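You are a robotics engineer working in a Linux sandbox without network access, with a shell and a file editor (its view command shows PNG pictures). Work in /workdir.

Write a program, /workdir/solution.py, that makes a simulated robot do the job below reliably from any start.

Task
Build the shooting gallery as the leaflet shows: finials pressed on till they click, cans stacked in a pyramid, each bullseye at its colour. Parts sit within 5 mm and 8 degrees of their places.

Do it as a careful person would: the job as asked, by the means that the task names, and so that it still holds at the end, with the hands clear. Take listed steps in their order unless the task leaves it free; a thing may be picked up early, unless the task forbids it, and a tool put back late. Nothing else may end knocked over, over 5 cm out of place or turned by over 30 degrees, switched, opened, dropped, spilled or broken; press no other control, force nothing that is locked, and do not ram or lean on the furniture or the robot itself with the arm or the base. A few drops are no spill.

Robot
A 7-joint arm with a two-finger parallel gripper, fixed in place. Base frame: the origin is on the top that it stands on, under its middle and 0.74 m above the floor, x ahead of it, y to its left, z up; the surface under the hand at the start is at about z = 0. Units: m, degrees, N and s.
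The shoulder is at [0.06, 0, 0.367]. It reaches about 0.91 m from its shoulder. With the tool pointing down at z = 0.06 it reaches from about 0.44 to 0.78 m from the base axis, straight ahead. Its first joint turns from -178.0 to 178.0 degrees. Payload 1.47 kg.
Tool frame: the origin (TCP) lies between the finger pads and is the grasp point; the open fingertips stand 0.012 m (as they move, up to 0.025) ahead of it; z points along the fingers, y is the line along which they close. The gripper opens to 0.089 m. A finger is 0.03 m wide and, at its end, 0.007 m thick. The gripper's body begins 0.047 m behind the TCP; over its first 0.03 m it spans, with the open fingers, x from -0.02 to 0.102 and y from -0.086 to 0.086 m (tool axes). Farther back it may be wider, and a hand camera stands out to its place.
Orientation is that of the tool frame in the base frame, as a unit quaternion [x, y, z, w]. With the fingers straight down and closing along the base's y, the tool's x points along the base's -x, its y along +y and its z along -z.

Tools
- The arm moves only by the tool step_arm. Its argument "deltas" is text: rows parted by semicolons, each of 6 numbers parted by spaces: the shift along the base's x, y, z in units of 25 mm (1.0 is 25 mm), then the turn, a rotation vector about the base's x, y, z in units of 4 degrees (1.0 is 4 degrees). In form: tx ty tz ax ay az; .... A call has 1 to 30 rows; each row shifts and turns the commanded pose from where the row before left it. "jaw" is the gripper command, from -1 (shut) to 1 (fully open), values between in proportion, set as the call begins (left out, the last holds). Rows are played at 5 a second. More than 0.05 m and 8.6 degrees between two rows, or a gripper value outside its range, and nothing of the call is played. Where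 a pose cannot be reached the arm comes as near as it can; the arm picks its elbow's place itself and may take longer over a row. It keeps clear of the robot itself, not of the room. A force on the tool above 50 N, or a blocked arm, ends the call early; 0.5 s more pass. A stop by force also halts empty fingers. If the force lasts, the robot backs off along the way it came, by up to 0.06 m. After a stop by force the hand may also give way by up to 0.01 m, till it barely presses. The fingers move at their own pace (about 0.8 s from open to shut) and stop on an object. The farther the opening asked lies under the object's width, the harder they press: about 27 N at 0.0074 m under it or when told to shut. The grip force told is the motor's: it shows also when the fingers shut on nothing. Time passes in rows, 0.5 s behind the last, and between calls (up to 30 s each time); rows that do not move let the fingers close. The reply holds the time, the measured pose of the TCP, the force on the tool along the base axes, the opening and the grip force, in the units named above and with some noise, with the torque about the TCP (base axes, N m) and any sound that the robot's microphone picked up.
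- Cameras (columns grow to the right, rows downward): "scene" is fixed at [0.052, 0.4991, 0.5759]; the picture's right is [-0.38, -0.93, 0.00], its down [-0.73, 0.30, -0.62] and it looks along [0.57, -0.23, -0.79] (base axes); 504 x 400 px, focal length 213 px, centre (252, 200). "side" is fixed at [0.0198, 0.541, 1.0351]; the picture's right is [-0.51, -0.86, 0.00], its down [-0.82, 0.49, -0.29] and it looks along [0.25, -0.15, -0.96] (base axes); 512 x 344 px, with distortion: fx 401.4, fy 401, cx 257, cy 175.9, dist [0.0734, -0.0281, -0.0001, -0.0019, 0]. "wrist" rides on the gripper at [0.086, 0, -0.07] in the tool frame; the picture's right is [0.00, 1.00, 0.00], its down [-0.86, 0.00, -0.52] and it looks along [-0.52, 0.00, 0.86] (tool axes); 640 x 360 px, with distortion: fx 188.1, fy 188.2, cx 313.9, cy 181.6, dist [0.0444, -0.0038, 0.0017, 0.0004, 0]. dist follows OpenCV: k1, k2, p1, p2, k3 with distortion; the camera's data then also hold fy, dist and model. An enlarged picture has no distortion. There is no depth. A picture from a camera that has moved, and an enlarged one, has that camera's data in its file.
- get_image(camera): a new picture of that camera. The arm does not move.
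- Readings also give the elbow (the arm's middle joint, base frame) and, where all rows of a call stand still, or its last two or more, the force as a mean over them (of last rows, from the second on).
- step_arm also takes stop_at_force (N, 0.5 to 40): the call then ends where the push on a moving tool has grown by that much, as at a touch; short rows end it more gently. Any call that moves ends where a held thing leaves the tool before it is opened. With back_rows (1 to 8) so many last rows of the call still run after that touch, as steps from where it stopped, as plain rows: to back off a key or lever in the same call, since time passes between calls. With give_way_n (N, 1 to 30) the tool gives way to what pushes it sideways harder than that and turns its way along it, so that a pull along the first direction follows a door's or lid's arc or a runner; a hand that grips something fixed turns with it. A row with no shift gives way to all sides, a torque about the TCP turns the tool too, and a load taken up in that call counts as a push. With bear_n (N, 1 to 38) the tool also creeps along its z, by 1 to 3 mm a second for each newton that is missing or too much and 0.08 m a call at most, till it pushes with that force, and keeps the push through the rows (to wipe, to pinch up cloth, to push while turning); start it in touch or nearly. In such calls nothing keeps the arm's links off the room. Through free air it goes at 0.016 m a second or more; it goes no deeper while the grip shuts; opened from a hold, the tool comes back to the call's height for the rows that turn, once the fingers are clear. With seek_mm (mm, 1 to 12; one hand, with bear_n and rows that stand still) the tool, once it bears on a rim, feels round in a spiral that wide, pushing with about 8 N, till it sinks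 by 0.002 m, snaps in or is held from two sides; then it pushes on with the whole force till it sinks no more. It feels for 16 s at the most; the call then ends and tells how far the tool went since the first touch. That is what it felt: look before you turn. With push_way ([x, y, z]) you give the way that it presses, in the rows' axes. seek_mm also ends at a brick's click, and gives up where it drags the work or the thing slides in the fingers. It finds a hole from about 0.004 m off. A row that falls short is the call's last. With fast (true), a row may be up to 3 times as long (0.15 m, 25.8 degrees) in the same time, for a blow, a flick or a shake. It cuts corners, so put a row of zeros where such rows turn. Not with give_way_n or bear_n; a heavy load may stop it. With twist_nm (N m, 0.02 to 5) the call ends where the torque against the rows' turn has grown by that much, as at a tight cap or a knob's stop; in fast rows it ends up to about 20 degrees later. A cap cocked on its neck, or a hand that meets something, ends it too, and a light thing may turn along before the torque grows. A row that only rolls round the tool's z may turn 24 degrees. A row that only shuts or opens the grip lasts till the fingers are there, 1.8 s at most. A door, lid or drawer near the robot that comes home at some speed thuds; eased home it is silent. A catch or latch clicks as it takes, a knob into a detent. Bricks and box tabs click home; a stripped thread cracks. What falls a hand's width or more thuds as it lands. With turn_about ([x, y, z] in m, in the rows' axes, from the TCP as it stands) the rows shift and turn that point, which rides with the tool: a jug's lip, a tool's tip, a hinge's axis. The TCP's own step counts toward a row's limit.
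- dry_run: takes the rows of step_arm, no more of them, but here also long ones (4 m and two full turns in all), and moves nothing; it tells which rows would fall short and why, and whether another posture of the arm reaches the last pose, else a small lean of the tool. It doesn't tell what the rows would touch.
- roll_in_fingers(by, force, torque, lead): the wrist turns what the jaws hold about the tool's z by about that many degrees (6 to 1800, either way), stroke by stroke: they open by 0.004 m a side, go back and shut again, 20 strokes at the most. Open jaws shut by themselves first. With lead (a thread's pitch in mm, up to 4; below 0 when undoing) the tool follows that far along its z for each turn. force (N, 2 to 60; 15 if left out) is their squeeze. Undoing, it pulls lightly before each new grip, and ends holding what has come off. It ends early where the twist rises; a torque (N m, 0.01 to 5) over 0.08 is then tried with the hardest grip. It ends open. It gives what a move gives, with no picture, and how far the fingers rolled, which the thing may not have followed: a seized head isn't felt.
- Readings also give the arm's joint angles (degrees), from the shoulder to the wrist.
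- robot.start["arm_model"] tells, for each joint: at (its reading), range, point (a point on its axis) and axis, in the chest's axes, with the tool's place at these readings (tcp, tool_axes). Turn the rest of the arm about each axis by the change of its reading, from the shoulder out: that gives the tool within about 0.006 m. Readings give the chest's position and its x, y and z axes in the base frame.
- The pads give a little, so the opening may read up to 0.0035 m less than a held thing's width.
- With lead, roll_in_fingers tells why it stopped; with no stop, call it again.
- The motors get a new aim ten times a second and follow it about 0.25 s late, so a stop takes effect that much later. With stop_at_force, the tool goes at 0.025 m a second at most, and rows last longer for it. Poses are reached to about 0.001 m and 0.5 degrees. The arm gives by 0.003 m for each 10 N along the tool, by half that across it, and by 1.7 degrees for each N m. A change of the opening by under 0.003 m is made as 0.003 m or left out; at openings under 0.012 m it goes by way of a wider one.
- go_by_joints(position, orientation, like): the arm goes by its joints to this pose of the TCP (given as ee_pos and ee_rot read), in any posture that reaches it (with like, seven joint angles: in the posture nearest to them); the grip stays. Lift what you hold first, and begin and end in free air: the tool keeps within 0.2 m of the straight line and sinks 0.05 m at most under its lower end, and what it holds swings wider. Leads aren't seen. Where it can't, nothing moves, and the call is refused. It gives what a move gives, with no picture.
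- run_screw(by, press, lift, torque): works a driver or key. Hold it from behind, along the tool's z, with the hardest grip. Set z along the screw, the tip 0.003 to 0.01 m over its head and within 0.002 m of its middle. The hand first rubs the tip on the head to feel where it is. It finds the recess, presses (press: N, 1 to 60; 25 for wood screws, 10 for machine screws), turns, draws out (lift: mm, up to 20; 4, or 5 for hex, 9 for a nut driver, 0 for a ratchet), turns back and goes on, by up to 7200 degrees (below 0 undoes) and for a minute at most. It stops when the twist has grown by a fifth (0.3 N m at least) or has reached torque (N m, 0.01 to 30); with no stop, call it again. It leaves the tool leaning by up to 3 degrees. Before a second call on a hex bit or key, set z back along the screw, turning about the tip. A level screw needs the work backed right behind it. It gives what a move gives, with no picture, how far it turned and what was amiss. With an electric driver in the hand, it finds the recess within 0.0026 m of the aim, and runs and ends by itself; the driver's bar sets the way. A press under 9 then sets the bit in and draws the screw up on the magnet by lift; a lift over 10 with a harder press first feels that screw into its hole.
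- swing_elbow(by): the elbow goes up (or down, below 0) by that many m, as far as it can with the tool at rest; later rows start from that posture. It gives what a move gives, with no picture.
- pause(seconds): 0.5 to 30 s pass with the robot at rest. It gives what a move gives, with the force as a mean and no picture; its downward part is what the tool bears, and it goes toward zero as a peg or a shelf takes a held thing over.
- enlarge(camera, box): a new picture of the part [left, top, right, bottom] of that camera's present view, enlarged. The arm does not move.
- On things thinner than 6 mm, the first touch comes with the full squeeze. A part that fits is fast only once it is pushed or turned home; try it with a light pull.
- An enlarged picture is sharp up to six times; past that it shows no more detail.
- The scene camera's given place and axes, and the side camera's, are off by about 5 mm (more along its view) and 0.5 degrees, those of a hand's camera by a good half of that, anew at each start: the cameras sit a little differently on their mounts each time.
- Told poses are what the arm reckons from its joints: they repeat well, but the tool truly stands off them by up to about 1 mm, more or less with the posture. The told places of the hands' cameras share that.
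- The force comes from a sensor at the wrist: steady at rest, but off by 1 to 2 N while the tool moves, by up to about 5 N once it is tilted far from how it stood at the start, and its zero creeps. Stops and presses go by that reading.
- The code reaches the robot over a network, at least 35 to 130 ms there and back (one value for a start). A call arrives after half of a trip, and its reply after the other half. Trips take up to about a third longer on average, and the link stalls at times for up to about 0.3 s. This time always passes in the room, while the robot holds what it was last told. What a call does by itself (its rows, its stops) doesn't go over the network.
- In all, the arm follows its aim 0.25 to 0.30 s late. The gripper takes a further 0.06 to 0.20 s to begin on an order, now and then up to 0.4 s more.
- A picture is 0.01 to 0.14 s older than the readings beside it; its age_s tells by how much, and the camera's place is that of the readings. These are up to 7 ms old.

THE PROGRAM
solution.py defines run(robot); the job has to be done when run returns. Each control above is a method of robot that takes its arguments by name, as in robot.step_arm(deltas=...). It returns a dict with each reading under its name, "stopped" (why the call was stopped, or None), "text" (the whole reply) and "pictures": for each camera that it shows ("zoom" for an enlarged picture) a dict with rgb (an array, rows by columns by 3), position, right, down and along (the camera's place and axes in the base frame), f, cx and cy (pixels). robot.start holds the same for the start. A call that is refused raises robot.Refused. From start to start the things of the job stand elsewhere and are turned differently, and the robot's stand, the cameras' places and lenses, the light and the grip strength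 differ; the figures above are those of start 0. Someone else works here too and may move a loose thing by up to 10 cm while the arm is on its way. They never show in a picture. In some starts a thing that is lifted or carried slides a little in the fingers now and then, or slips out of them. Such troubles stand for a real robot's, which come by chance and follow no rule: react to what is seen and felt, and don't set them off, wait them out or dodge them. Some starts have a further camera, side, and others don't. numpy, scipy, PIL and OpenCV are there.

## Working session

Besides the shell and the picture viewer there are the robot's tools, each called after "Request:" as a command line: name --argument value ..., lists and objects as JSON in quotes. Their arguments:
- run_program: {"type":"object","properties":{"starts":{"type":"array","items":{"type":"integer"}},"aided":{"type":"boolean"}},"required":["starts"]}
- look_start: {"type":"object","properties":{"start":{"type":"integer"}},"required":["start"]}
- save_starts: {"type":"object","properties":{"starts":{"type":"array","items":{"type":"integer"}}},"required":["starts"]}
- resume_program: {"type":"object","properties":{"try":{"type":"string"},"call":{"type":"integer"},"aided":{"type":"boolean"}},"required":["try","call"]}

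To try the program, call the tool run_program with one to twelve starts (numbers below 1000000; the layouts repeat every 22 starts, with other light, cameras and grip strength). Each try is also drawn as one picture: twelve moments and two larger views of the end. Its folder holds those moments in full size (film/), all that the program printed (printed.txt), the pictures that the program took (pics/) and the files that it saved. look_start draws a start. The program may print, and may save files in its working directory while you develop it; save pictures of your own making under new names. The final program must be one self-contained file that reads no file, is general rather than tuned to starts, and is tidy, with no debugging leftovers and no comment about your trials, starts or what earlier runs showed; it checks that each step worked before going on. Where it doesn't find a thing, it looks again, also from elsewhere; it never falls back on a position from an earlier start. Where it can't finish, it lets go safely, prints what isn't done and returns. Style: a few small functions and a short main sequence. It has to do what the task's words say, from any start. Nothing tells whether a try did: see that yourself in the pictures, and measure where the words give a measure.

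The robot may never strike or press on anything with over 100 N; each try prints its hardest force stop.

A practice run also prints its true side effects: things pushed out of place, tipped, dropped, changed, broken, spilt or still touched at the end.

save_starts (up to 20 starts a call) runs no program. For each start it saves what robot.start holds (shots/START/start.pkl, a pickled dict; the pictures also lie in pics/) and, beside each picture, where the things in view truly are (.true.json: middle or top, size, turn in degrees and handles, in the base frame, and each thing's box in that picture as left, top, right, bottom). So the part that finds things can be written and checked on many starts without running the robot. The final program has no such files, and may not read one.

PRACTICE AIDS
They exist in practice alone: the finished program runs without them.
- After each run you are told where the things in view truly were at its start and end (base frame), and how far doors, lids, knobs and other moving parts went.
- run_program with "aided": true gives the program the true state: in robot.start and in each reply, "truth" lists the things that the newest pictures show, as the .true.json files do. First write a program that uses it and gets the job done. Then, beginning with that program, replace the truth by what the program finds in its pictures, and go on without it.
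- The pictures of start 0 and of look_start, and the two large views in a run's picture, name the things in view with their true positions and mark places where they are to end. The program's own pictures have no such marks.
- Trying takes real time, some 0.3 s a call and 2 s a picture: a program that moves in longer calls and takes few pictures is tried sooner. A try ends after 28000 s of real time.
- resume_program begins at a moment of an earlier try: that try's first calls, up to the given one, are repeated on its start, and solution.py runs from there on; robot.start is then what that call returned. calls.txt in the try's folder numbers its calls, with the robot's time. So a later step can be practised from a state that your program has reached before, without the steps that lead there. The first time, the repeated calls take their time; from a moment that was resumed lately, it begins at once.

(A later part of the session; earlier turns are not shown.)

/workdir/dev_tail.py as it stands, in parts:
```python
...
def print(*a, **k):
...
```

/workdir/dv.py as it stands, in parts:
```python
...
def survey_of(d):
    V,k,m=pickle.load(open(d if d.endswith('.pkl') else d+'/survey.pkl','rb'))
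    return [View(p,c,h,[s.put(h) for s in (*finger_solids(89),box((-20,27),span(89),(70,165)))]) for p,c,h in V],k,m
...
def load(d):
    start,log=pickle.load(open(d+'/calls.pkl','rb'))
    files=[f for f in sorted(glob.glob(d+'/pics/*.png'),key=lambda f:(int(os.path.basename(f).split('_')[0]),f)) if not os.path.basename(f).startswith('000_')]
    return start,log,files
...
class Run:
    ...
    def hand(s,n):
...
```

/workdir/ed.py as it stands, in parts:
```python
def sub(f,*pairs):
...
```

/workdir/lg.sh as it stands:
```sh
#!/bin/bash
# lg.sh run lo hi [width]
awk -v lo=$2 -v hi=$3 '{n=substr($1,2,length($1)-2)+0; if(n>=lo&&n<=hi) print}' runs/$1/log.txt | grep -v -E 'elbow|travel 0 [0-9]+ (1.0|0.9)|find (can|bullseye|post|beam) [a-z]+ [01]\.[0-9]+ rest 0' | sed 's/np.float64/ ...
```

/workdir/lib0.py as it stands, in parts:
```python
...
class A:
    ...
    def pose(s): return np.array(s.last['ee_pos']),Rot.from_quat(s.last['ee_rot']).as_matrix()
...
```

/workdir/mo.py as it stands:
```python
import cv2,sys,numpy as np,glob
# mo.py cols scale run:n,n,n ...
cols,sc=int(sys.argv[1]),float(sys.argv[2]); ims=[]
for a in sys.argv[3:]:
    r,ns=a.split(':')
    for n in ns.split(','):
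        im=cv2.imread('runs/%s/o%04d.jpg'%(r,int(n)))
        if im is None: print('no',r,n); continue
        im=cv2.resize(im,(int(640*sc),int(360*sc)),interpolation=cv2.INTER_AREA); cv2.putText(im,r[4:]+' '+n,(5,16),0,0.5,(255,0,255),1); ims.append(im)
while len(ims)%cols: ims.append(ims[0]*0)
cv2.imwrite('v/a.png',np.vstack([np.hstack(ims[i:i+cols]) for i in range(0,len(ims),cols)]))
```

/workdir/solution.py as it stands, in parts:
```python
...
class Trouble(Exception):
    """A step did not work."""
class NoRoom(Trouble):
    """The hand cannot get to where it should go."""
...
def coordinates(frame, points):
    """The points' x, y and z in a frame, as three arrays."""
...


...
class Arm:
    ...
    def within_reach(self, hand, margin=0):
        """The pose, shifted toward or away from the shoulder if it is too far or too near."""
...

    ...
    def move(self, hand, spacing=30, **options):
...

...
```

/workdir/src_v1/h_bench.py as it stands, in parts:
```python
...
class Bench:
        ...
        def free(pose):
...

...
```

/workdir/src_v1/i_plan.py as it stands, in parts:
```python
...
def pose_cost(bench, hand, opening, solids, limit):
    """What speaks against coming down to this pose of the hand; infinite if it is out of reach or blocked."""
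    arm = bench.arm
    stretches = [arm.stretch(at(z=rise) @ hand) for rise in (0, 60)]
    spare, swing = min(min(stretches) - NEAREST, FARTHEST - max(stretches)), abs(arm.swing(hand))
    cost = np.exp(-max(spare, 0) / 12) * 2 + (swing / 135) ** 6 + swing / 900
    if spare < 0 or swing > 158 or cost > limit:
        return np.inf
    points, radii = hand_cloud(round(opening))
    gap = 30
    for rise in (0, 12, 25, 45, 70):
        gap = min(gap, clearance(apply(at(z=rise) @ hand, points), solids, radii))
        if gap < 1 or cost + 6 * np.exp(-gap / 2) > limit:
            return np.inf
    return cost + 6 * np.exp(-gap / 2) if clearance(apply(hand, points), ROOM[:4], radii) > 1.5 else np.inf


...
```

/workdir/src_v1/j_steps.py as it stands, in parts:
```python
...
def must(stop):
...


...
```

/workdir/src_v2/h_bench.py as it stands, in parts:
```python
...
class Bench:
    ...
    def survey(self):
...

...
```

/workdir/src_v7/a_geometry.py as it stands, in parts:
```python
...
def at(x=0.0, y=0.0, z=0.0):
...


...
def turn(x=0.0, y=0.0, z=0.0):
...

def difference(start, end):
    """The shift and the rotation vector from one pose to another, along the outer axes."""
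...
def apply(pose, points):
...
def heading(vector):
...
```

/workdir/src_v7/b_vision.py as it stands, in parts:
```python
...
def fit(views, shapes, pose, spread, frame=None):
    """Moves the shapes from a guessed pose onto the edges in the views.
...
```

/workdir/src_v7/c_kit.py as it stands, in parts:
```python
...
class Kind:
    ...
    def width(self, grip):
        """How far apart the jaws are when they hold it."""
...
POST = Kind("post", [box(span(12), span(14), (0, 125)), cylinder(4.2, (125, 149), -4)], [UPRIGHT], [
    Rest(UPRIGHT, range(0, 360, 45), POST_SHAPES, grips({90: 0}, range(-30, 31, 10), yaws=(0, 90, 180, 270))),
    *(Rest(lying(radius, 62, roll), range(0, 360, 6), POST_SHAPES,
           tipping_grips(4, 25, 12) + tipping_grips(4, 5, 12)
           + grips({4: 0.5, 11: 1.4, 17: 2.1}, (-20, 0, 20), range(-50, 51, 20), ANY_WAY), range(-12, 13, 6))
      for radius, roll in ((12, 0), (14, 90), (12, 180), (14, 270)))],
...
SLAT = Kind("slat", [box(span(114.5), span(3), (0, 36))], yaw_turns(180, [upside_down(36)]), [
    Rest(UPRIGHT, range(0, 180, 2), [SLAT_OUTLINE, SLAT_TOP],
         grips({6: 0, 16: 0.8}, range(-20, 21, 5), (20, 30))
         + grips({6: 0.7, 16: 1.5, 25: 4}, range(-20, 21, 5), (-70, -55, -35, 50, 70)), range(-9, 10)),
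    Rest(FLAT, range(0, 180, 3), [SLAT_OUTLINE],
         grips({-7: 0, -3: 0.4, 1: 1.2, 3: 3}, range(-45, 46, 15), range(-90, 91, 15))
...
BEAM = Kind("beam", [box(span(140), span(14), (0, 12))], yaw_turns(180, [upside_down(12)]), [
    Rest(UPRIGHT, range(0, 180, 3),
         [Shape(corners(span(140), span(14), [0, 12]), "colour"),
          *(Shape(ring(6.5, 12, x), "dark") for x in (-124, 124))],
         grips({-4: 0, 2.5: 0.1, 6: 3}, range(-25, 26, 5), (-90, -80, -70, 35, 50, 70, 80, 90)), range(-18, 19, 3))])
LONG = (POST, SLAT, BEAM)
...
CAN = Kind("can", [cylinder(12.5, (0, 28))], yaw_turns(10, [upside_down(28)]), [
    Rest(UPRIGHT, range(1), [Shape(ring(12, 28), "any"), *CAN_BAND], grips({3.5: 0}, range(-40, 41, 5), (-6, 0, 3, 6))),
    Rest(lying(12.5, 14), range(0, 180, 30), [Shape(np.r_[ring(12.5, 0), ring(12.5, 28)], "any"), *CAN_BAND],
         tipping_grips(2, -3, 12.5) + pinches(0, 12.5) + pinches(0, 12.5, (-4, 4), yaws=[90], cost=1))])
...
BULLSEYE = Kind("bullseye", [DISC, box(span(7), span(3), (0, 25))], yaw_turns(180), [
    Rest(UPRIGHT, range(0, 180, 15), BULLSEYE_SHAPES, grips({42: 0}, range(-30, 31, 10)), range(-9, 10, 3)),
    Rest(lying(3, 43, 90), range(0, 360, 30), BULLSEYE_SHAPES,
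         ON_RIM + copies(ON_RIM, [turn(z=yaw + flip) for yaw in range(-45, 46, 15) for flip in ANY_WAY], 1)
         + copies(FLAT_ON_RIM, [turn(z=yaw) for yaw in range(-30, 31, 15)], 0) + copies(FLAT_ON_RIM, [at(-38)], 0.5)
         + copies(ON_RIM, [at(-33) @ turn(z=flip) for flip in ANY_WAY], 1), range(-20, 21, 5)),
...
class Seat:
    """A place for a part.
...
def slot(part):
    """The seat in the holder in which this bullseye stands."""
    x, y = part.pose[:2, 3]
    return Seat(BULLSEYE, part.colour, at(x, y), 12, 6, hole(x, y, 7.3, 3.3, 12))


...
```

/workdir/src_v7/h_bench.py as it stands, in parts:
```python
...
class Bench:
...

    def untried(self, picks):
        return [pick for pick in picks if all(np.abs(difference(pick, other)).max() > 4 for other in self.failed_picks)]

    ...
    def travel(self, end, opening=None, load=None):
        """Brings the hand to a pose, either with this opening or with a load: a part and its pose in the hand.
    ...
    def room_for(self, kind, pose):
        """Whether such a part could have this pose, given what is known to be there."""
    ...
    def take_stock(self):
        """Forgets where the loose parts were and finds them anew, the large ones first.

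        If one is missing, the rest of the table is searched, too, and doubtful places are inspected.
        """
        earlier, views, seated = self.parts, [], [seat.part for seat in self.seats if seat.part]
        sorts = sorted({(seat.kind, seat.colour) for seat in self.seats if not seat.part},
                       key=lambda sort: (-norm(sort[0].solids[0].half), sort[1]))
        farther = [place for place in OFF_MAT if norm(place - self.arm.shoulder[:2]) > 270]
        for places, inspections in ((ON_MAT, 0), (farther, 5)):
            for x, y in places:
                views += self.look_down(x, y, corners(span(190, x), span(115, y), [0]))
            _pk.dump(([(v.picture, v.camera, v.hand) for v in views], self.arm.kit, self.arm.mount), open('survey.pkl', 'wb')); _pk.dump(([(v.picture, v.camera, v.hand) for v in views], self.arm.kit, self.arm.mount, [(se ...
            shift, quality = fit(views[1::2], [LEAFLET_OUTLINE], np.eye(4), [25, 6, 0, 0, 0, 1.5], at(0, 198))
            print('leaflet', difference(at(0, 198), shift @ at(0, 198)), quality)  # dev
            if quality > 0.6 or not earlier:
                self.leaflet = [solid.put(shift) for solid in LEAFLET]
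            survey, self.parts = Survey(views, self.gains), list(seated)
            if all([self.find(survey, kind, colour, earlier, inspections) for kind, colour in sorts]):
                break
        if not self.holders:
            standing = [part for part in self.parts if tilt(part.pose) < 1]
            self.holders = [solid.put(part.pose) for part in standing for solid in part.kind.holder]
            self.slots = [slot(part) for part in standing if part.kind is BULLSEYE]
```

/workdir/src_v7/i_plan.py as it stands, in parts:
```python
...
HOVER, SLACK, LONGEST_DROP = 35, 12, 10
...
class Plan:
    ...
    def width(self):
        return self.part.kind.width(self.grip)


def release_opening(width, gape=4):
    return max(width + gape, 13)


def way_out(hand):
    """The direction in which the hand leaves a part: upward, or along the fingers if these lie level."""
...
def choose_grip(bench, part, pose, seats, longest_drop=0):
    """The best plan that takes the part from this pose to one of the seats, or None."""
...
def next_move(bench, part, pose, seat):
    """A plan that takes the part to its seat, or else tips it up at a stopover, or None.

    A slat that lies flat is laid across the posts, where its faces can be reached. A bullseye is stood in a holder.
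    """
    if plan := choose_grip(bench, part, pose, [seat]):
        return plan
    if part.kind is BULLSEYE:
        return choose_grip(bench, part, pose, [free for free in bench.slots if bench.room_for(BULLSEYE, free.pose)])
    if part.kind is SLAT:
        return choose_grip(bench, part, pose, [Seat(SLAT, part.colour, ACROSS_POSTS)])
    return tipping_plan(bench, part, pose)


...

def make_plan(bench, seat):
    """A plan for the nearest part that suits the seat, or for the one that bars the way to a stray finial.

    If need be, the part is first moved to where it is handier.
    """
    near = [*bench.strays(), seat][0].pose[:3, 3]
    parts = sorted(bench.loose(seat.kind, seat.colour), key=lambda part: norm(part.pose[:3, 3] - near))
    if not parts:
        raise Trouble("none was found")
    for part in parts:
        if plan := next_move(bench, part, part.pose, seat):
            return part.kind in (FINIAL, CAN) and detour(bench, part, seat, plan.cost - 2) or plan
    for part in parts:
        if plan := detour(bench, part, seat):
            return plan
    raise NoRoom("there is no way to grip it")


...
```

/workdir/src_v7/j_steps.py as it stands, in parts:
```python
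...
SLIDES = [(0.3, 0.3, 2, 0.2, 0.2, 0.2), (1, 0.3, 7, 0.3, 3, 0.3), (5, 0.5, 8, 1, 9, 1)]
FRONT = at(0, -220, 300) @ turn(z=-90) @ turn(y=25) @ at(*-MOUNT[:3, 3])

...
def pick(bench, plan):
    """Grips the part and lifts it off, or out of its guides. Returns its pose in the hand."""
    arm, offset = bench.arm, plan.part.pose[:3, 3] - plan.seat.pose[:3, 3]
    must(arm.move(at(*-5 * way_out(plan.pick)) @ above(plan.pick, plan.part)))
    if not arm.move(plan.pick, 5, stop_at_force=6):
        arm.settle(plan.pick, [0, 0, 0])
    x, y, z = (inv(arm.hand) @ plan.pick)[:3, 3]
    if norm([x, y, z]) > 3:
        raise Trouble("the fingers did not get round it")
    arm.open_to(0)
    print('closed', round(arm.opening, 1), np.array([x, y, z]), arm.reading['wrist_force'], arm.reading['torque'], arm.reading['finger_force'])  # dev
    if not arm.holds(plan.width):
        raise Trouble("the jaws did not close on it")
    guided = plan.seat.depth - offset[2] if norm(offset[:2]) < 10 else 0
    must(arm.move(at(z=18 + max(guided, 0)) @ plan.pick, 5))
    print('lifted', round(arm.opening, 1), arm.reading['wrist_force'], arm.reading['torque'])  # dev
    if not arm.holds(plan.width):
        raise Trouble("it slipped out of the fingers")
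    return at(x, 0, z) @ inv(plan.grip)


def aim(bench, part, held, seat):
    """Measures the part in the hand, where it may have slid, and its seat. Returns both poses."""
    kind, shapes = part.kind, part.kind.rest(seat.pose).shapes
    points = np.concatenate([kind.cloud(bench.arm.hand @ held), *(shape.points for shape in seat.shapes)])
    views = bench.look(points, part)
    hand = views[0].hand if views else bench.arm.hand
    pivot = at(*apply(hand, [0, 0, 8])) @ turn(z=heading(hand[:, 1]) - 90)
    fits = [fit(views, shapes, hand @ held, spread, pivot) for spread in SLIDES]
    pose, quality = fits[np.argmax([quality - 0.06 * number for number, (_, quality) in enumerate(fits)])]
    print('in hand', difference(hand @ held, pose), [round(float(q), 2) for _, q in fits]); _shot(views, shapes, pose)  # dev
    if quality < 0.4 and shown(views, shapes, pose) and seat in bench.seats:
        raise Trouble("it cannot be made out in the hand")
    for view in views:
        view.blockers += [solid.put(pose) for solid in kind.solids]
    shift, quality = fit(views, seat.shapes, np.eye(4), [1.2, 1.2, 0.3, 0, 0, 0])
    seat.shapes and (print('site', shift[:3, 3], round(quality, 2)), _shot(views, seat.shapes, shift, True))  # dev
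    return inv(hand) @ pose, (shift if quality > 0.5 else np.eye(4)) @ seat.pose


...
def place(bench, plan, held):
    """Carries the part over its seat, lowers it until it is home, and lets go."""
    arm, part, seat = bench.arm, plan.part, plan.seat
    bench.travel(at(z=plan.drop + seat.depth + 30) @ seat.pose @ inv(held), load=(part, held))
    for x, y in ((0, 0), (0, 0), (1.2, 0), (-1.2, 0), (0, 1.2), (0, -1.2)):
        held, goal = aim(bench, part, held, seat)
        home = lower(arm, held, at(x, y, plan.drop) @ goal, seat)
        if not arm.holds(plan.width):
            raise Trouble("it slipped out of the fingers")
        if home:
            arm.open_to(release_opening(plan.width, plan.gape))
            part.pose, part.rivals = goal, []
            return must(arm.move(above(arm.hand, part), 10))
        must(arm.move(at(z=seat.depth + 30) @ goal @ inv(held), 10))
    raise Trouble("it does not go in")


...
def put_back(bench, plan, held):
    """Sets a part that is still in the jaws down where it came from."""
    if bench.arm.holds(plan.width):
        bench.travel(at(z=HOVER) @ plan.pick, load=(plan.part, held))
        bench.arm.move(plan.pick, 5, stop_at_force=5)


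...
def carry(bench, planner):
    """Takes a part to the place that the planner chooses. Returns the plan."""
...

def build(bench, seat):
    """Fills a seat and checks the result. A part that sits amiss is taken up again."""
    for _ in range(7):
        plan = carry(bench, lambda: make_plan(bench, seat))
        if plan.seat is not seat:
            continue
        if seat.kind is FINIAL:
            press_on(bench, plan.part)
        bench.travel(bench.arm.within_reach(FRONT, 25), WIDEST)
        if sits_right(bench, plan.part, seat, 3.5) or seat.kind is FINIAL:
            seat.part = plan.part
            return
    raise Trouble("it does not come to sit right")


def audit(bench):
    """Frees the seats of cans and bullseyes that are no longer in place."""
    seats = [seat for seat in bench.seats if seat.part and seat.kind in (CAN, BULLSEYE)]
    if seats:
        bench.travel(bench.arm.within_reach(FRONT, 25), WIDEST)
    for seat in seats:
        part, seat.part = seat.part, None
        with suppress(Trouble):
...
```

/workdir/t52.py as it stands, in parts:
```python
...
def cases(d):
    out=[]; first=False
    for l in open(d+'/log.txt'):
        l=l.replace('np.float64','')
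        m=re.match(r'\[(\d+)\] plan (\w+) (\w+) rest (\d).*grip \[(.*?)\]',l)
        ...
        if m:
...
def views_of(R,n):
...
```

```bash
cd /workdir; for a in "021_start30 166 215" "025_start7 166 200" "033_start134 174 210" "036_start141 176 192"; do set -- $a; echo == $1; awk -v lo=$2 -v hi=$3 '{n=substr($1,2,length($1)-2)+0; if(n>=lo&&n<=hi) print}' runs/$1/log.txt | grep -v elbow | sed 's/np.float64//g; s/  */ /g' | cut -c1-150; done; grep -v '^ ' runs/035_start141/printed.txt | head -20 | cut -c1-200
```

```text
== 021_start30
[171] sight slat [-0.2 0.04 0.32 -0. -0. 0.03] 0.97 [] 0
[178] closed 5.9 [0.53 0.33 0.25] [0.3, -0.7, -0.6] [0.0, -0.03, 0.02] 26.6
[179] lifted 5.9 [-0.2, 0.1, -1.3] [-0.01, -0.04, 0.01]
[179] travel 0 15 1.0 5.7 [-19.47 54. 163.21]
[183] in hand [ 0.1 -0.26 -0.67 0.06 0.04 0.17] [0.52, 0.57, 0.59]
[187] lined up [-1.04 0.57 -0.18 0.04 0.29 0.15]
[188] lowered [-3.67 1.24 31.01 0.3 0.31 0.26] [1.5, 0.1, -0.5] [0.02, -0.15, 0.08] 5.9 True
[191] in hand [ 0. 0.02 -0.2 -0.01 0.03 -0.04] [0.62, 0.63, 0.7]
[195] lined up [ 0.34 -0.5 -0.37 -0.1 0. 0.22]
[196] lowered [-4.34 -0.08 22.18 -0.16 0.15 0.11] [2.5, 2.6, -1.5] [0.12, -0.16, 0.03] 5.9 True
[199] in hand [ 0.92 0.19 -15.77 -0.09 -0.75 -0.09] [0.58, 0.86, 0.84]
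[203] lined up [ 0.27 -0.35 -0.09 0.35 0.26 -0.13]
[204] lowered [ 0.1 0.43 15.69 0.01 0.03 -0.13] [-0.4, -0.2, 0.7] [0.07, -0.09, 0.01] 5.9 True
[207] in hand [-0.11 0.09 -2.82 -0. -0.06 0.01] [0.78, 0.82, 0.79]
[210] lined up [ 0.09 -0.17 -0.22 0.11 -0.07 -0.12]
[211] lowered [ 0.75 -0.26 12.86 0.01 -0.03 -0.12] [-0.5, -0.2, 0.2] [0.04, -0.04, 0.02] 5.9 True
[214] in hand [ 2.94 -0.23 0.04 0.04 -6.07 -0.11] [0.78, 0.88, 0.84]
== 025_start7
[167] leaflet [ 0.05 0.72 0. -0. -0. -0.01] 0.8287671232876712
[167] find beam red 0.88 rest 0 [335. 25. 1. 0. -0. 90.] rivals 0
[167] find slat blue 0.86 rest 0 [ 0. 162. -1. 0. -0. 0.] rivals 0
[167] find slat green 0.88 rest 0 [ -2. 122. -0. 0. 0. 0.] rivals 0
[167] find slat teal 0.79 rest 0 [-335. 25. 2. 0. 0. 90.] rivals 0
[167] find bullseye blue 0.64 rest 0 [-274. 35. 0. -0. 0. -1.] rivals 0
[167] find bullseye green 0.83 rest 0 [-203. -66. 0. 0. 0. -0.] rivals 0
[167] find bullseye red 0.73 rest 0 [-203. 35. 0. -0. 0. 0.] rivals 0
[167] find bullseye yellow 0.73 rest 0 [-275. -65. 0. -0. -0. -1.] rivals 0
[167] find can orange 0.87 rest 0 [269. -80. -0. -0. -0. -0.] 1:0.40 1:0.39 1:0.38 rivals 0
[167] find can orange 0.92 rest 0 [274. 16. -1. -0. -0. -0.] 1:0.40 1:0.39 1:0.37 rivals 0
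[167] find can orange 0.91 rest 0 [257. 75. -1. -0. -0. -0.] 1:0.32 1:0.30 1:0.28 rivals 0
[167] find can orange 0.94 rest 0 [203. -80. -0. -0. -0. 0.] 1:0.37 1:0.31 1:0.30 rivals 0
[167] find can orange 0.87 rest 0 [203. 60. -1. -0. -0. 0.] 1:0.26 1:0.26 1:0.25 rivals 0
[167] find can orange 0.86 rest 0 [203. -10. -0. -0. -0. 0.] 1:0.39 1:0.38 1:0.28 rivals 0
[167] find finial white 0.91 rest 0 [-302. 104. 0. -0. -0. -0.] 1:0.67 1:0.67 1:0.63 rivals 3
[167] find finial white 0.91 rest 0 [286. 117. -0. -0. -0. 0.] 1:0.62 1:0.58 1:0.57 rivals 1
[167] plan slat green rest 0 cost 1.0 grip [-20.1 0. 9.5 23.5 -0. 178.5] pick [-22. 122. 9.] yaw -180 tilt 15 roll 0 218 seat
[168] travel 0 0 1.0 10.0 [-22.19 121.87 47.7 ]
[174] sight slat [-0.39 0.19 0.03 0. 0. -0.09] 0.95 [] 0
[178] closed 5.9 [0.15 0.22 0.35] [-0.3, -0.1, 0.1] [0.1, -0.04, -0.06] 27.1
[179] lifted 5.9 [-0.2, -0.4, -0.4] [0.05, -0.04, 0.02]
[179] travel 0 15 1.0 6.9 [-20.08 54. 167.12]
[183] in hand [ -9.28 0.14 -22.38 -0.3 20.41 1.17] [0.61, 0.62, 0.88]
[187] lined up [ 0.08 0.11 -0.51 -0.18 -0.31 -0.01]
[188] lowered [ -0.31 0.61 107.69 0.27 -0.31 0.24] [0.3, -3.5, -1.5] [-0.06, -0.07, 0.36] 6.8 True
[191] in hand [-2.65 -0.2 -4.46 0.14 3.67 -0.78] [0.74, 0.83, 0.88]
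[193] lined up [-0.18 0.05 -0.17 -0.15 0.04 0.03]
[194] lowered [-0.5 0.17 34.99 0.22 0.38 -0.29] [0.4, -0.9, -0.7] [0.12, 0.06, -0.03] 5.9 True
[197] in hand [ 14. 0. 8.9 0.05 -26.31 -0.32] [0.48, 0.72, 0.86]
== 033_start134
[179] sight slat [ 0.37 -0.02 0.1 0. 0. 0.07] 0.98 [] 0
[186] closed 5.9 [ 0.52 0.36 -0.52] [0.4, 0.2, -0.4] [0.0, 0.06, -0.03] 27.2
[187] lifted 5.9 [0.1, -0.3, -1.1] [0.05, 0.01, 0.01]
[187] travel 0 15 1.0 5.3 [-19.48 54. 163.98]
[191] in hand [-0.57 -0.83 -9.4 -0.54 15.76 -0.34] [0.39, 0.47, 0.76]
[195] lined up [ 0.64 0. 0.18 -0.2 0.14 -0.08]
[196] lowered [-1.35 0.33 10.46 0.14 -0.22 -0.03] [0.5, -0.3, 0.8] [0.04, 0.01, 0.0] 5.9 True
[199] in hand [ 0.41 0.58 -6.56 0.02 -0.24 0.32] [0.88, 0.82, 0.86]
[203] lined up [-0.44 -1.14 -0.03 -0.24 0.01 -0.11]
[204] lowered [ 0.51 0.35 3.75 0.16 -0.34 0.29] [0.1, -0.5, 0.6] [0.07, 0.21, -0.01] 5.9 True
[206] travel 0 0 1.0 15.2 [-61.26 -83.38 250.25]
[210] sight slat [-0. -0.01 -0.2 0.08 -0.17 0.03] 1.0 [] 0
[210] RESULT slat blue [-0. -0.01 -0.2 0.08 -0.17 0.03]
[210] plan beam red rest 0 cost 2.1 grip [ 70. -0. 2.3 0. 0. 180. ] pick [335. -46. 3.] yaw 90 tilt 0 roll 0 48 seat
== 036_start141
[176] sight slat [ 0. -0.01 -0.04 0.22 -0.11 -0.03] 0.87 [] 0
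[176] RESULT slat teal [ 0. -0.01 -0.04 0.22 -0.11 -0.03]
[176] plan slat blue rest 0 cost 0.7 grip [20. 0. 5.5 0. 0. 0. ] pick [ 21. 162. 6.] yaw 0 tilt 0 roll 0 220 seat
[177] travel 0 0 1.0 13.4 [ 20.74 161.74 48.37]
[182] sight slat [ 0.52 0.19 -0.11 0. -0. -0.04] 0.97 [] 0
[187] closed 6.1 [-0.1 -0.17 0.22] [0.3, -0.5, 0.1] [0.09, 0.02, 0.04] 26.7
[188] lifted 6.1 [0.5, -0.6, -0.3] [0.09, 0.07, 0.0]
[188] travel 0 15 1.0 6.2 [ 20.1 54. 163.24]
[192] in hand [ 0.02 -0.87 -0.36 0.19 0.03 -0.55] [0.55, 0.48, 0.64]
Trouble with the green slat: it does not go in
Trouble with the white finial: the arm was stopped in row 13: the held thing left the tool
Trouble with the blue bullseye: it does not go in
The shooting gallery is built.
```

```bash
cd /workdir; ./lg.sh 036_start141 373 1010 130 | grep -E 'RESULT|Trouble|sight|!|plan' | head -60; cat > t54.py <<'E'
import glob,re,collections
st=collections.defaultdict(collections.Counter)
for f in sorted(glob.glob('runs/*/log.txt')):
    run=f.split('/')[1]
    if int(run[:3])<17: continue
    kind=None; n=0
    for l in open(f):
        m=re.match(r'\[(\d+)\] plan (\w+) (\w+) rest (\d)',l)
        if m or 'RESULT' in l or 'Trouble' in l:
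            if n: st[kind][(n,'T' if 'Trouble' in l else 'ok')]+=1
            if n>1 and kind in('slat','beam','post'): print(run,kind,n,l[:60].strip())
            n=0
        if m: kind=m.group(2)
        if '] lowered' in l: n+=1
for k,c in st.items(): print(k,sorted(c.items()))
E
python3 t54.py
```

```text
[415] plan beam red rest 0 cost 1.8 grip [-70. 0. 5. 0. -10. 0.] pick [337. -47. 5.] yaw 89 tilt 10 roll 0 98 seat
[420] sight beam [-0.49 1.06 0.07 -0. 0. 0.08] 0.94 [] 0
[484] Trouble with the red beam: it does not go in
[527] plan beam red rest 0 cost 1.9 grip [-80. 0. 3.7 0. -5. 0. ] pick [337. -56. 4.] yaw 90 tilt 5 roll 0 94 seat
[532] sight beam [-0.31 0.93 0.1 0. 0. 0.01] 0.94 [] 0
[586] Trouble with the red beam: it does not go in
[631] plan beam red rest 0 cost 2.0 grip [-70. 0. 6.3 0. -15. 0. ] pick [337. -34. 6.] yaw 90 tilt 15 roll 0 99 seat
[636] sight beam [-0.34 0.79 0.07 0. -0. 0.12] 0.94 [] 0
[695] Trouble with the red beam: it does not go in
[740] plan beam red rest 0 cost 2.1 grip [-80. 0. 6.3 0. -15. 0. ] pick [338. -43. 6.] yaw 90 tilt 15 roll 0 101 seat
[745] sight beam [-0.44 1.07 0.09 -0. -0. 0.02] 0.95 [] 0
[802] Trouble with the red beam: it does not go in
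[847] plan beam red rest 0 cost 2.7 grip [-79.9 0. 8.9 0. -25. 0. ] pick [339. -24. 9.] yaw 90 tilt 25 roll 0 102 seat
[852] sight beam [-0.22 -0.63 0.09 -0. -0. 0.08] 0.95 [] 0
[882] sight beam [ 0.19 0.4 5.31 0.16 -2.42 0.15] 0.32 [] 0
[882] Trouble with the red beam: it is not where it should be
[959] plan beam red rest 0 cost 1.0 grip [35. 0. 2.3 0. 0. 0. ] pick [ 34. 64. 130.] yaw 4 tilt 0 roll 0 160 seat
[966] sight beam [-2.3 -1.83 0.02 -0. 0. -0.41] 0.49 [] 0
[1006] Trouble with the red beam: there is no free way for the hand
018_start13 slat 2 [226] RESULT slat blue [-0.    0.24  0.5   1.97 -0.04 -0.05]
021_start30 slat 6 [231] Trouble with the blue slat: it does not go in
022_start40 slat 2 [183] RESULT slat teal [ 0.   -0.01  0.12  0.18 -0.04  0.01]
024_start6 slat 6 [459] Trouble with the blue slat: it does not go in
024_start7 post 6 [655] Trouble with the wood post: it does not go in
024_start7 post 6 [1333] Trouble with the wood post: it does not go in
025_start7 slat 6 [230] Trouble with the green slat: it does not go in
025_start7 beam 5 [603] Trouble with the red beam: it cannot be made out in th
031_start124 slat 6 [386] Trouble with the green slat: it does not go in
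031_start124 slat 6 [528] Trouble with the green slat: it does not go in
031_start124 slat 6 [772] Trouble with the green slat: it does not go in
031_start124 slat 6 [960] Trouble with the green slat: it does not go in
031_start124 slat 6 [1235] Trouble with the green slat: it does not go in
031_start124 slat 6 [1417] Trouble with the green slat: it does not go in
031_start124 slat 5 [1639] plan slat green rest 1 cost 9.9 grip [  0.    0.    7
033_start134 slat 2 [210] RESULT slat blue [-0.   -0.01 -0.2   0.08 -0.17  0.03]
036_start141 slat 6 [234] Trouble with the blue slat: it does not go in
036_start141 beam 6 [372] Trouble with the red beam: it does not go in
036_start141 beam 6 [484] Trouble with the red beam: it does not go in
036_start141 beam 6 [586] Trouble with the red beam: it does not go in
036_start141 beam 6 [695] Trouble with the red beam: it does not go in
036_start141 beam 6 [802] Trouble with the red beam: it does not go in
036_start141 beam 4 [1006] Trouble with the red beam: there is no free way for t
finial [((1, 'T'), 10), ((1, 'ok'), 234)]
post [((1, 'T'), 1), ((1, 'ok'), 260), ((6, 'T'), 2)]
slat [((1, 'T'), 1), ((1, 'ok'), 345), ((2, 'ok'), 3), ((5, 'ok'), 1), ((6, 'T'), 10)]
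beam [((1, 'T'), 4), ((1, 'ok'), 97), ((4, 'T'), 1), ((5, 'T'), 1), ((6, 'T'), 5)]
can [((1, 'ok'), 458), ((2, 'ok'), 1), ((6, 'T'), 1)]
bullseye [((1, 'T'), 1), ((1, 'ok'), 339), ((3, 'ok'), 1), ((6, 'T'), 2)]
```

```bash
cd /workdir; cat > t55.py <<'E'
from t52 import *
import sys
part=int(sys.argv[1]); out=[]
runs=[d for d in sorted(glob.glob('runs/*')) if int(d[5:8])>=17 and os.path.exists(d+'/log.txt') and os.path.exists(d+'/survey.pkl') and os.path.exists(d+'/calls.pkl')]
for d in runs[part::2]:
    try: R=Run(d)
    except Exception as e: print(d,e); continue
    for c in cases(d):
        if c['kind'] is not SLAT or not c['first'] or not c['seat']: continue
        try:
            views=views_of(R,c['n']); hand=views[0].hand; held=c['held']; shapes=c['kind'].rests[0].shapes
            pivot=at(*apply(hand,[0,0,8]))@turn(z=heading(hand[:,1])-90)
            res=[fit(views,shapes,hand@held,s,pivot) for s in SLIDES]
            res+=[fit(views,shapes,pivot@turn(y=a)@inv(pivot)@hand@held,SLIDES[-1],pivot) for a in (-22,22)]
            out.append((d,c['n'],c['rest'],c['q'],[(difference(pivot,p@inv(hand@held)@pivot),q) for p,q in res]))
        except Exception as e: print(d,c['n'],repr(e))
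pickle.dump(out,open('data/slat%d.pkl'%part,'wb'))
E
export OMP_NUM_THREADS=1 OPENBLAS_NUM_THREADS=1; (python3 t55.py 0 & python3 t55.py 1; wait) 2>&1 | tail; cat > t56.py <<'E'
import pickle,numpy as np
np.set_printoptions(precision=2,suppress=True,linewidth=170)
R=sum((pickle.load(open('data/slat%d.pkl'%i,'rb')) for i in (0,1)),[])
rows=[]
for d,n,rest,q,res in R:
    qs=np.array([r[1] for r in res]); rows.append((qs[2:].max()-qs[:2].max(),d[5:],n,rest,q,qs,res[2+qs[2:].argmax()][0]))
rows.sort(key=lambda r:-r[0])
print(len(rows),np.percentile([r[0] for r in rows],[50,90,95,98]))
for r in rows[:16]: print('%.2f'%r[0],*r[1:])
print(sorted(round(r[5][:2].max(),2) for r in rows)[:20])
E
python3 t56.py
```

```text
337 [0.   0.02 0.04 0.06]
0.35 033_start134 191 0 0.39, 0.47, 0.76 [0.39 0.47 0.75 0.82 0.54] [  3.03  -0.06 -11.41  -0.35  21.78  -0.  ]
0.26 025_start7 183 0 0.61, 0.62, 0.88 [0.6  0.63 0.89 0.9  0.67] [  1.09   0.13 -17.94  -0.02  20.46   1.16]
0.14 036_start141 132 0 0.76, 0.76, 0.86 [0.75 0.76 0.86 0.84 0.9 ] [-1.98  0.26 -4.27 -0.3  -2.32 -0.35]
0.14 036_start141 192 0 0.55, 0.48, 0.64 [0.54 0.47 0.64 0.63 0.68] [ 0.24 -0.87  4.61  1.01  7.05 -1.12]
0.08 036_start143 458 0 0.65, 0.66, 0.68 [0.66 0.66 0.74 0.72 0.66] [-0.62  0.39  2.83  0.51  2.89 -0.2 ]
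0.06 030_start115 206 0 0.83, 0.85, 0.88 [0.83 0.83 0.89 0.8  0.85] [ 1.25  0.09 -4.86 -0.1  -2.56 -0.16]
0.06 036_start143 489 0 0.78, 0.67, 0.73 [0.78 0.67 0.73 0.84 0.84] [-0.18 -0.23  3.88 -1.69 -2.03  0.18]
0.06 025_start18 365 0 0.86, 0.85, 0.86 [0.86 0.85 0.85 0.91 0.85] [ 1.98 -0.12 -2.71  0.12  1.45 -0.17]
0.05 024_start6 328 0 0.79, 0.85, 0.88 [0.79 0.85 0.9  0.88 0.85] [-0.12 -0.    4.45 -0.02  5.57  0.1 ]
0.05 025_start18 336 0 0.84, 0.84, 0.82 [0.84 0.83 0.83 0.89 0.82] [-0.75 -0.05 -1.72  0.14  1.24 -0.17]
0.05 021_start31 139 0 0.78, 0.78, 0.83 [0.78 0.78 0.83 0.83 0.76] [ 1.95  0.31 -8.68 -0.45 -5.29 -0.34]
0.05 018_start19 131 0 0.85, 0.86, 0.9 [0.85 0.86 0.91 0.86 0.85] [-0.72  0.05 -3.28 -0.06  1.01  0.1 ]
0.04 021_start30 183 0 0.52, 0.57, 0.59 [0.53 0.58 0.59 0.62 0.57] [-0.93 -0.47 -5.22 -0.32 21.8   0.42]
0.04 030_start115 236 0 0.78, 0.76, 0.74 [0.78 0.76 0.74 0.82 0.76] [-2.19  0.13 -5.56 -0.35 -5.74 -0.44]
0.04 025_start10 333 0 0.83, 0.83, 0.84 [0.83 0.83 0.84 0.85 0.87] [-1.86 -0.07 -0.5  -0.09  0.37  0.07]
0.04 018_start19 160 0 0.8, 0.8, 0.8 [0.8  0.8  0.8  0.84 0.8 ] [-1.95  0.01 -0.8   0.03  1.04  0.1 ]
[np.float64(0.47), np.float64(0.54), np.float64(0.58), np.float64(0.63), np.float64(0.66), np.float64(0.73), np.float64(0.76), np.float64(0.76), np.float64(0.78), np.float64(0.78), np.float64(0.78), np.float64(0.78), np.float64(0.79), np.float64(0.79), np.float64(0.79), np.float64(0.79), np.float64(0.8), np.float64(0.8), np.float64(0.8), np.float64(0.8)]
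```

```bash
cd /workdir; ./lg.sh 036_start143 60 520 150 | grep -v -E '\] (find|leaflet|closed|lifted|lined|site)' | head -70; python3 mo.py 2 1.0 036_start143:457,458,488,489
```

```text
[60] sight post [-0.35 -0.46 -0.19 -0. -0. -0.37] 0.84 [0.75 0.74] 0
[69] ! step_arm {'stopped': 'stopped in row 7: the held thing left the tool; the commanded pose is '}
[69] Trouble with the wood post: the arm was stopped in row 7: the held thing left the tool
[164] inspect post wood -211 140 0:0.66 0:0.55 0:0.32 0:0.31 0:0.28
[176] inspect post wood -210 135 0:0.77 0:0.76 0:0.70 0:0.68
[176] plan post wood rest 0 cost 1.1 grip [ 0. 0. 95.3 15.7 15.7 -89. ] pick [-209. 135. 95.] yaw -90 tilt 20 roll 0 60 seat
[182] sight post [-0.14 -0.03 0.03 -0. 0. -0.3 ] 0.9 [0.78] 0
[193] in hand [-0.23 -0.56 0.01 -0.23 0.23 -0.04] [0.91, 0.91, 0.92]
[198] lowered [-0.43 0.4 0.04 -0.16 -0.07 -0.06] [-0.9, -0.8, 1.0] [0.05, -0.04, -0.03] 23.9
[206] sight post [-0.94 0.67 -0.45 -0.14 0.09 -0.11] 0.78 [0.64] 0
[206] RESULT post wood [-0.08 0.52 -0.45 -0.14 0.09 -0.11]
[206] plan finial white rest 1 cost 10.9 grip [ -3.9 -1. 4.5 59.9 -17.3 -164.5] pick [-295. 246. 3.] yaw 111 tilt 50 roll 0 1 [ -80. -185. -0.5]
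[215] sight finial [ 0.17 -0.47 0.2 0. -0. 1.68] 1.0 [] 1
[218] Trouble with the wood post: the fingers did not get round it
[257] plan finial white rest 1 cost 12.1 grip [ -4.3 -0.7 4.8 53. -14.7 -168.2] pick [-295. 245. 4.] yaw 110 tilt 55 roll 0 3 [-290. 130. 10.5]
[265] sight finial [ 0.29 0.15 0.16 -0. -0. 1.12] 1.0 [0.41 0.39 0.36 0.33] 1
[277] in hand [-0.74 0.4 -1.19 0.48 -2.27 0.18] [0.7, 0.77, 0.83]
[280] lowered [-0.27 0.01 -0.89 0.02 -0.03 -0.29] [-1.0, -1.2, 0.5] [0.11, -0.12, -0.23] 20.5
[282] plan post wood rest 0 cost 0.6 grip [ 0. 0. 89.8 0. 0. 180. ] pick [211. 135. 90.] yaw 0 tilt 0 roll 0 141 seat
[289] sight post [ 0.59 -0.28 0.08 -0. -0. -0.04] 0.9 [0.72 0.71] 0
[303] in hand [ 1.27 -0.03 -3.97 -0.08 -0.52 0.03] [0.82, 0.85, 0.86]
[308] lowered [ 0.06 0.05 -0.12 -0.15 -0.11 -0.11] [-1.0, -0.7, 0.8] [0.0, -0.09, 0.0] 27.9
[315] sight post [-1.05 0.03 -0.63 -0.37 -0.18 -0.4 ] 0.77 [0.65] 0
[315] RESULT post wood [-0.88 0.52 -0.63 -0.37 -0.18 -0.4 ]
[315] plan slat green rest 0 cost 0.8 grip [-20.1 0. 8.2 15.7 -0. 179.3] pick [-19. 122. 8.] yaw 180 tilt 10 roll 0 171 seat
[322] sight slat [-0.17 0.13 0.02 -0. 0. 0.14] 0.93 [] 0
[328] ! step_arm {'stopped': 'stopped in row 12: the held thing left the tool; the commanded pose is', 'heard': 'thud'}
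[328] Trouble with the green slat: the arm was stopped in row 12: the held thing left the tool
[406] plan slat green rest 0 cost 0.9 grip [-20.1 0. 9.5 23.5 -0. 178.5] pick [-19. 122. 9.] yaw 180 tilt 15 roll 0 175 seat
[415] sight slat [-0.79 -0.04 0.03 -0. 0. 0.1 ] 0.86 [] 0
[427] in hand [ 0.07 -0. -0.4 -0.41 -0.01 0.15] [0.77, 0.8, 0.84]
[429] lowered [-0.48 0.55 1.32 0.33 -0.14 -0.09] [-1.2, -0.6, 0.6] [0.13, -0.13, -0.03] 5.9
[438] sight slat [ 0. 0.23 1.52 1.96 0.2 -0. ] 1.0 [] 0
[438] RESULT slat green [ 0. 0.23 1.52 1.96 0.2 -0. ]
[438] plan slat teal rest 0 cost 7.1 grip [ 54.9 -0. 19.5 23.5 -0. 178.5] pick [-335. -29. 20.] yaw 88 tilt 17 roll 7 6 seat
[445] sight slat [ 0.05 1.12 0.09 0. -0. 0.18] 0.92 [] 0
[458] in hand [ 0. -0.03 -0.03 -0.11 -0.01 -0.02] [0.65, 0.66, 0.68]
[463] lowered [ 0.15 0.53 1.01 -0.06 -0.05 0. ] [-1.1, -0.7, 1.6] [0.26, -0.13, -0.03] 5.9
[472] sight slat [-0. 0. 0.19 0.1 0.07 -0.05] 1.0 [] 0
[472] RESULT slat teal [-0. 0. 0.19 0.1 0.07 -0.05]
[472] plan slat blue rest 0 cost 0.7 grip [-20. 0. 5.5 0. 0. 180. ] pick [-20. 162. 5.] yaw 180 tilt 0 roll 0 146 seat
[479] sight slat [ 0.35 -0.03 -0.04 -0. 0. 0.07] 0.7 [] 0
[489] in hand [ 0.03 0.06 1.89 -0.28 0.05 -0.03] [0.78, 0.67, 0.73]
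[494] lowered [-0.64 1.55 1.29 0.12 0.3 -0.01] [-0.9, -0.8, 1.8] [0.05, -0.09, -0.01] 5.9
[501] sight slat [0. 0.22 0.77 1.77 0.15 0.13] 1.0 [] 0
[501] RESULT slat blue [0. 0.22 0.77 1.77 0.15 0.13]
[501] plan beam red rest 0 cost 4.6 grip [-35. 0. 2.3 0. 0. 180. ] pick [336. 59. 6.] yaw 90 tilt 9 roll -9 88 seat
[508] sight beam [-0.59 -0.14 -0.09 0. -0. 0.28] 0.97 [] 0
```

View /workdir/v/a.png

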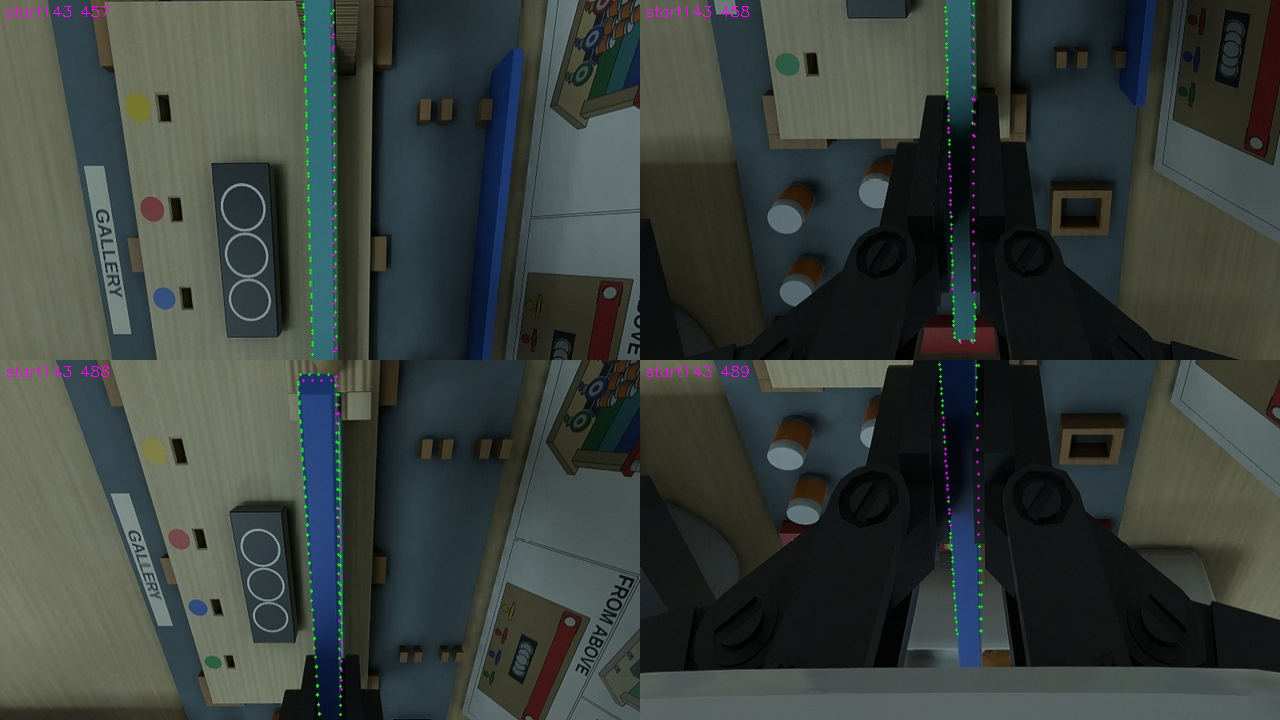

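```bash
cd /workdir; cat ed.py; cat > e1.py <<'E'
from ed import *
sub('i_plan.py','''        return self.part.kind.width(self.grip)
''','''        return self.part.kind.width(self.grip)

    @property
    def sag(self):
        """How far the end of a slat or of the beam may come to hang down if it turns in the fingers."""
        kind = self.part.kind
        return 0.45 * np.abs(coordinates(self.grip, kind.skin)[0]).max() if kind in (SLAT, BEAM) else 0
''',
'''        return choose_grip(bench, part, pose, [free for free in bench.slots if bench.room_for(BULLSEYE, free.pose)])
''','''        return choose_grip(bench, part, pose, bench.free_slots(BULLSEYE))
''',
'''def make_plan(bench, seat):''','''def holder_plan(bench, part):
    """A plan that returns a part to a holder."""
    if plan := choose_grip(bench, part, part.pose, bench.free_slots(part.kind)):
        return plan
    raise NoRoom("there is no way to put it aside")


def make_plan(bench, seat):''')
sub('h_bench.py','''    def untried(self, picks):''','''    def free_slots(self, kind):
        return [free for free in self.slots if free.kind is kind and self.room_for(kind, free.pose)]

    def untried(self, picks):''',
'''if part.kind is BULLSEYE]''','''if part.kind in (SLAT, BULLSEYE)]''')
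sub('c_kit.py','''    """The seat in the holder in which this bullseye stands."""
    x, y = part.pose[:2, 3]
''','''    """The seat in the holder in which this slat or bullseye stands."""
    x, y = part.pose[:2, 3]
    if part.kind is SLAT:
        return Seat(SLAT, part.colour, at(x, y) @ turn(z=90 * round(heading(part.pose[:, 0]) / 90)), 12, 5)
''')
sub('j_steps.py','''FRONT = at(''','''NUDGES = [(0, 0), (0, 0), (1.2, 0), (-1.2, 0), (0, 1.2), (0, -1.2)]
FRONT = at(''',
'''    arm, offset = bench.arm, plan.part.pose[:3, 3] - plan.seat.pose[:3, 3]
''','''    arm = bench.arm
''',
'''    guided = plan.seat.depth - offset[2] if norm(offset[:2]) < 10 else 0
    must(arm.move(at(z=18 + max(guided, 0)) @ plan.pick, 5))
''','''    must(arm.move(at(z=18 + bench.guided(plan.part)) @ plan.pick, 5))
''',
'''        raise Trouble("it cannot be made out in the hand")
''','''        raise Trouble("it cannot be made out in the hand")
    if kind is SLAT and seat in bench.seats and max(worth for _, worth in fits[:2]) < 0.68 - 0.05 * seat.rounds:
        raise Trouble("it has turned in the fingers")
''',
'''    bench.travel(at(z=plan.drop + seat.depth + 30) @ seat.pose @ inv(held), load=(part, held))
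    for x, y in ((0, 0), (0, 0), (1.2, 0), (-1.2, 0), (0, 1.2), (0, -1.2)):
''','''    raised = at(z=plan.drop + seat.depth + 30 + plan.sag)
    bench.travel(arm.within_reach(raised @ seat.pose @ inv(held)), load=(part, held))
    for x, y in NUDGES[:2 + seat.rounds] if part.kind in LONG else NUDGES:
''',
'''        must(arm.move(at(z=seat.depth + 30) @ goal @ inv(held), 10))
''','''        must(arm.move(raised @ goal @ inv(held), 10))
''',
'''        bench.travel(at(z=HOVER) @ plan.pick, load=(plan.part, held))
''','''        bench.travel(bench.arm.within_reach(at(z=HOVER + plan.sag) @ plan.pick), load=(plan.part, held))
''',
'''def build(bench, seat):
    """Fills a seat and checks the result. A part that sits amiss is taken up again."""
''','''def clear_slats(bench):
    """Takes the slats out of the grooves again, the top one first, so that a post can be set right."""
    for seat in (seat for seat in bench.seats[::-1] if seat.kind is SLAT):
        part, seat.part = next(iter(bench.loose(SLAT, seat.colour)), seat.part), None
        if part and bench.guided(part):
            carry(bench, lambda: holder_plan(bench, part))


def build(bench, seat):
    """Fills a seat and checks the result. A part that sits amiss is taken up again."""
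    if seat.kind is POST:
        clear_slats(bench)
''',
'''    """Frees the seats of cans and bullseyes that are no longer in place."""
    seats = [seat for seat in bench.seats if seat.part and seat.kind in (CAN, BULLSEYE)]
''','''    """Frees the seats of cans and bullseyes that are no longer in place, and of posts till the beam holds them."""
    loose = (CAN, BULLSEYE) if any(seat.part and seat.kind is BEAM for seat in bench.seats) else [POST]
    seats = [seat for seat in bench.seats if seat.part and seat.kind in loose]
''')
sub('h_bench.py','''    def untried(self, picks):''','''    def guided(self, part):
        """How far a part that is in or over a seat of the gallery has to be lifted to come out of its guides."""
        offsets = [(seat.depth, part.pose[:3, 3] - seat.pose[:3, 3]) for seat in self.seats if seat.kind is part.kind]
        return max([0, *(depth - offset[2] for depth, offset in offsets if norm(offset[:2]) < 10)])

    def untried(self, picks):''')
E
python3 e1.py && python3 build.py && python3 -c "import ast;ast.parse(open('solution.py').read())" && cat x/hold_tail.py && cat build.py
```

```text
def sub(f,*pairs):
    s=open('src/'+f).read()
    for a,b in zip(pairs[::2],pairs[1::2]):
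        assert s.count(a)==1,(f,s.count(a),a)
        s=s.replace(a,b)
    open('src/'+f,'w').write(s)
def cut(f,a,b,new):
    s=open('src/'+f).read(); i=s.index(a); j=s.index(b,i+1) if b else len(s)
    open('src/'+f,'w').write(s[:i]+new+s[j:])
1996 lines


from collections import Counter
_place, _count = place, Counter()
def place(bench, plan, held):
    arm, seat = bench.arm, plan.seat
    rnd = np.random.default_rng(int(abs(arm.mount[0, 3]) * 1e4) + 1000 * (bench.seats.index(seat) if seat in bench.seats else 0))
    if seat in bench.seats and not _count[seat]:
        _count[seat] += 1
        legs = bench.route(at(z=plan.drop + seat.depth + 30) @ seat.pose @ inv(held), (plan.part, held))
        poses = legs[0] + legs[1] + legs[2]
        n = max(1, int(len(poses) * rnd.uniform(0.3, 0.95)))
        arm.follow(poses[:n]); arm.open_to(plan.width + 14)
        print('Trouble: test drop', plan.part.kind.name, difference(np.eye(4), arm.hand @ held).round())
        raise Trouble('test')
    return _place(bench, plan, held)
_next_move = next_move
def next_move(bench, part, pose, seat):
    if tilt(pose) > 60 and (plan := choose_grip(bench, part, pose, [free for free in bench.slots if bench.room_for(BULLSEYE, free.pose)])):
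        return plan
    return _next_move(bench, part, pose, seat)
Bench.next_seat = lambda self: next((seat for seat in self.seats[14:] if not seat.part), None)
import sys,glob
def source(main='src/z_main.py',dev=True):
    s=''.join(open(f).read() for f in sorted(glob.glob('src/[a-y]_*.py')))+open(main).read()
    if dev: return s+open('dev_tail.py').read()
    return ''.join(l for l in s.splitlines(True) if not l.rstrip().endswith('# dev'))
if __name__=='__main__':
    a=sys.argv[1:]
    s=source(dev=False) if a==['final'] else source(*a)
    compile(s,'solution.py','exec'); open('solution.py','w').write(s); print(len(s.splitlines()),'lines')
```

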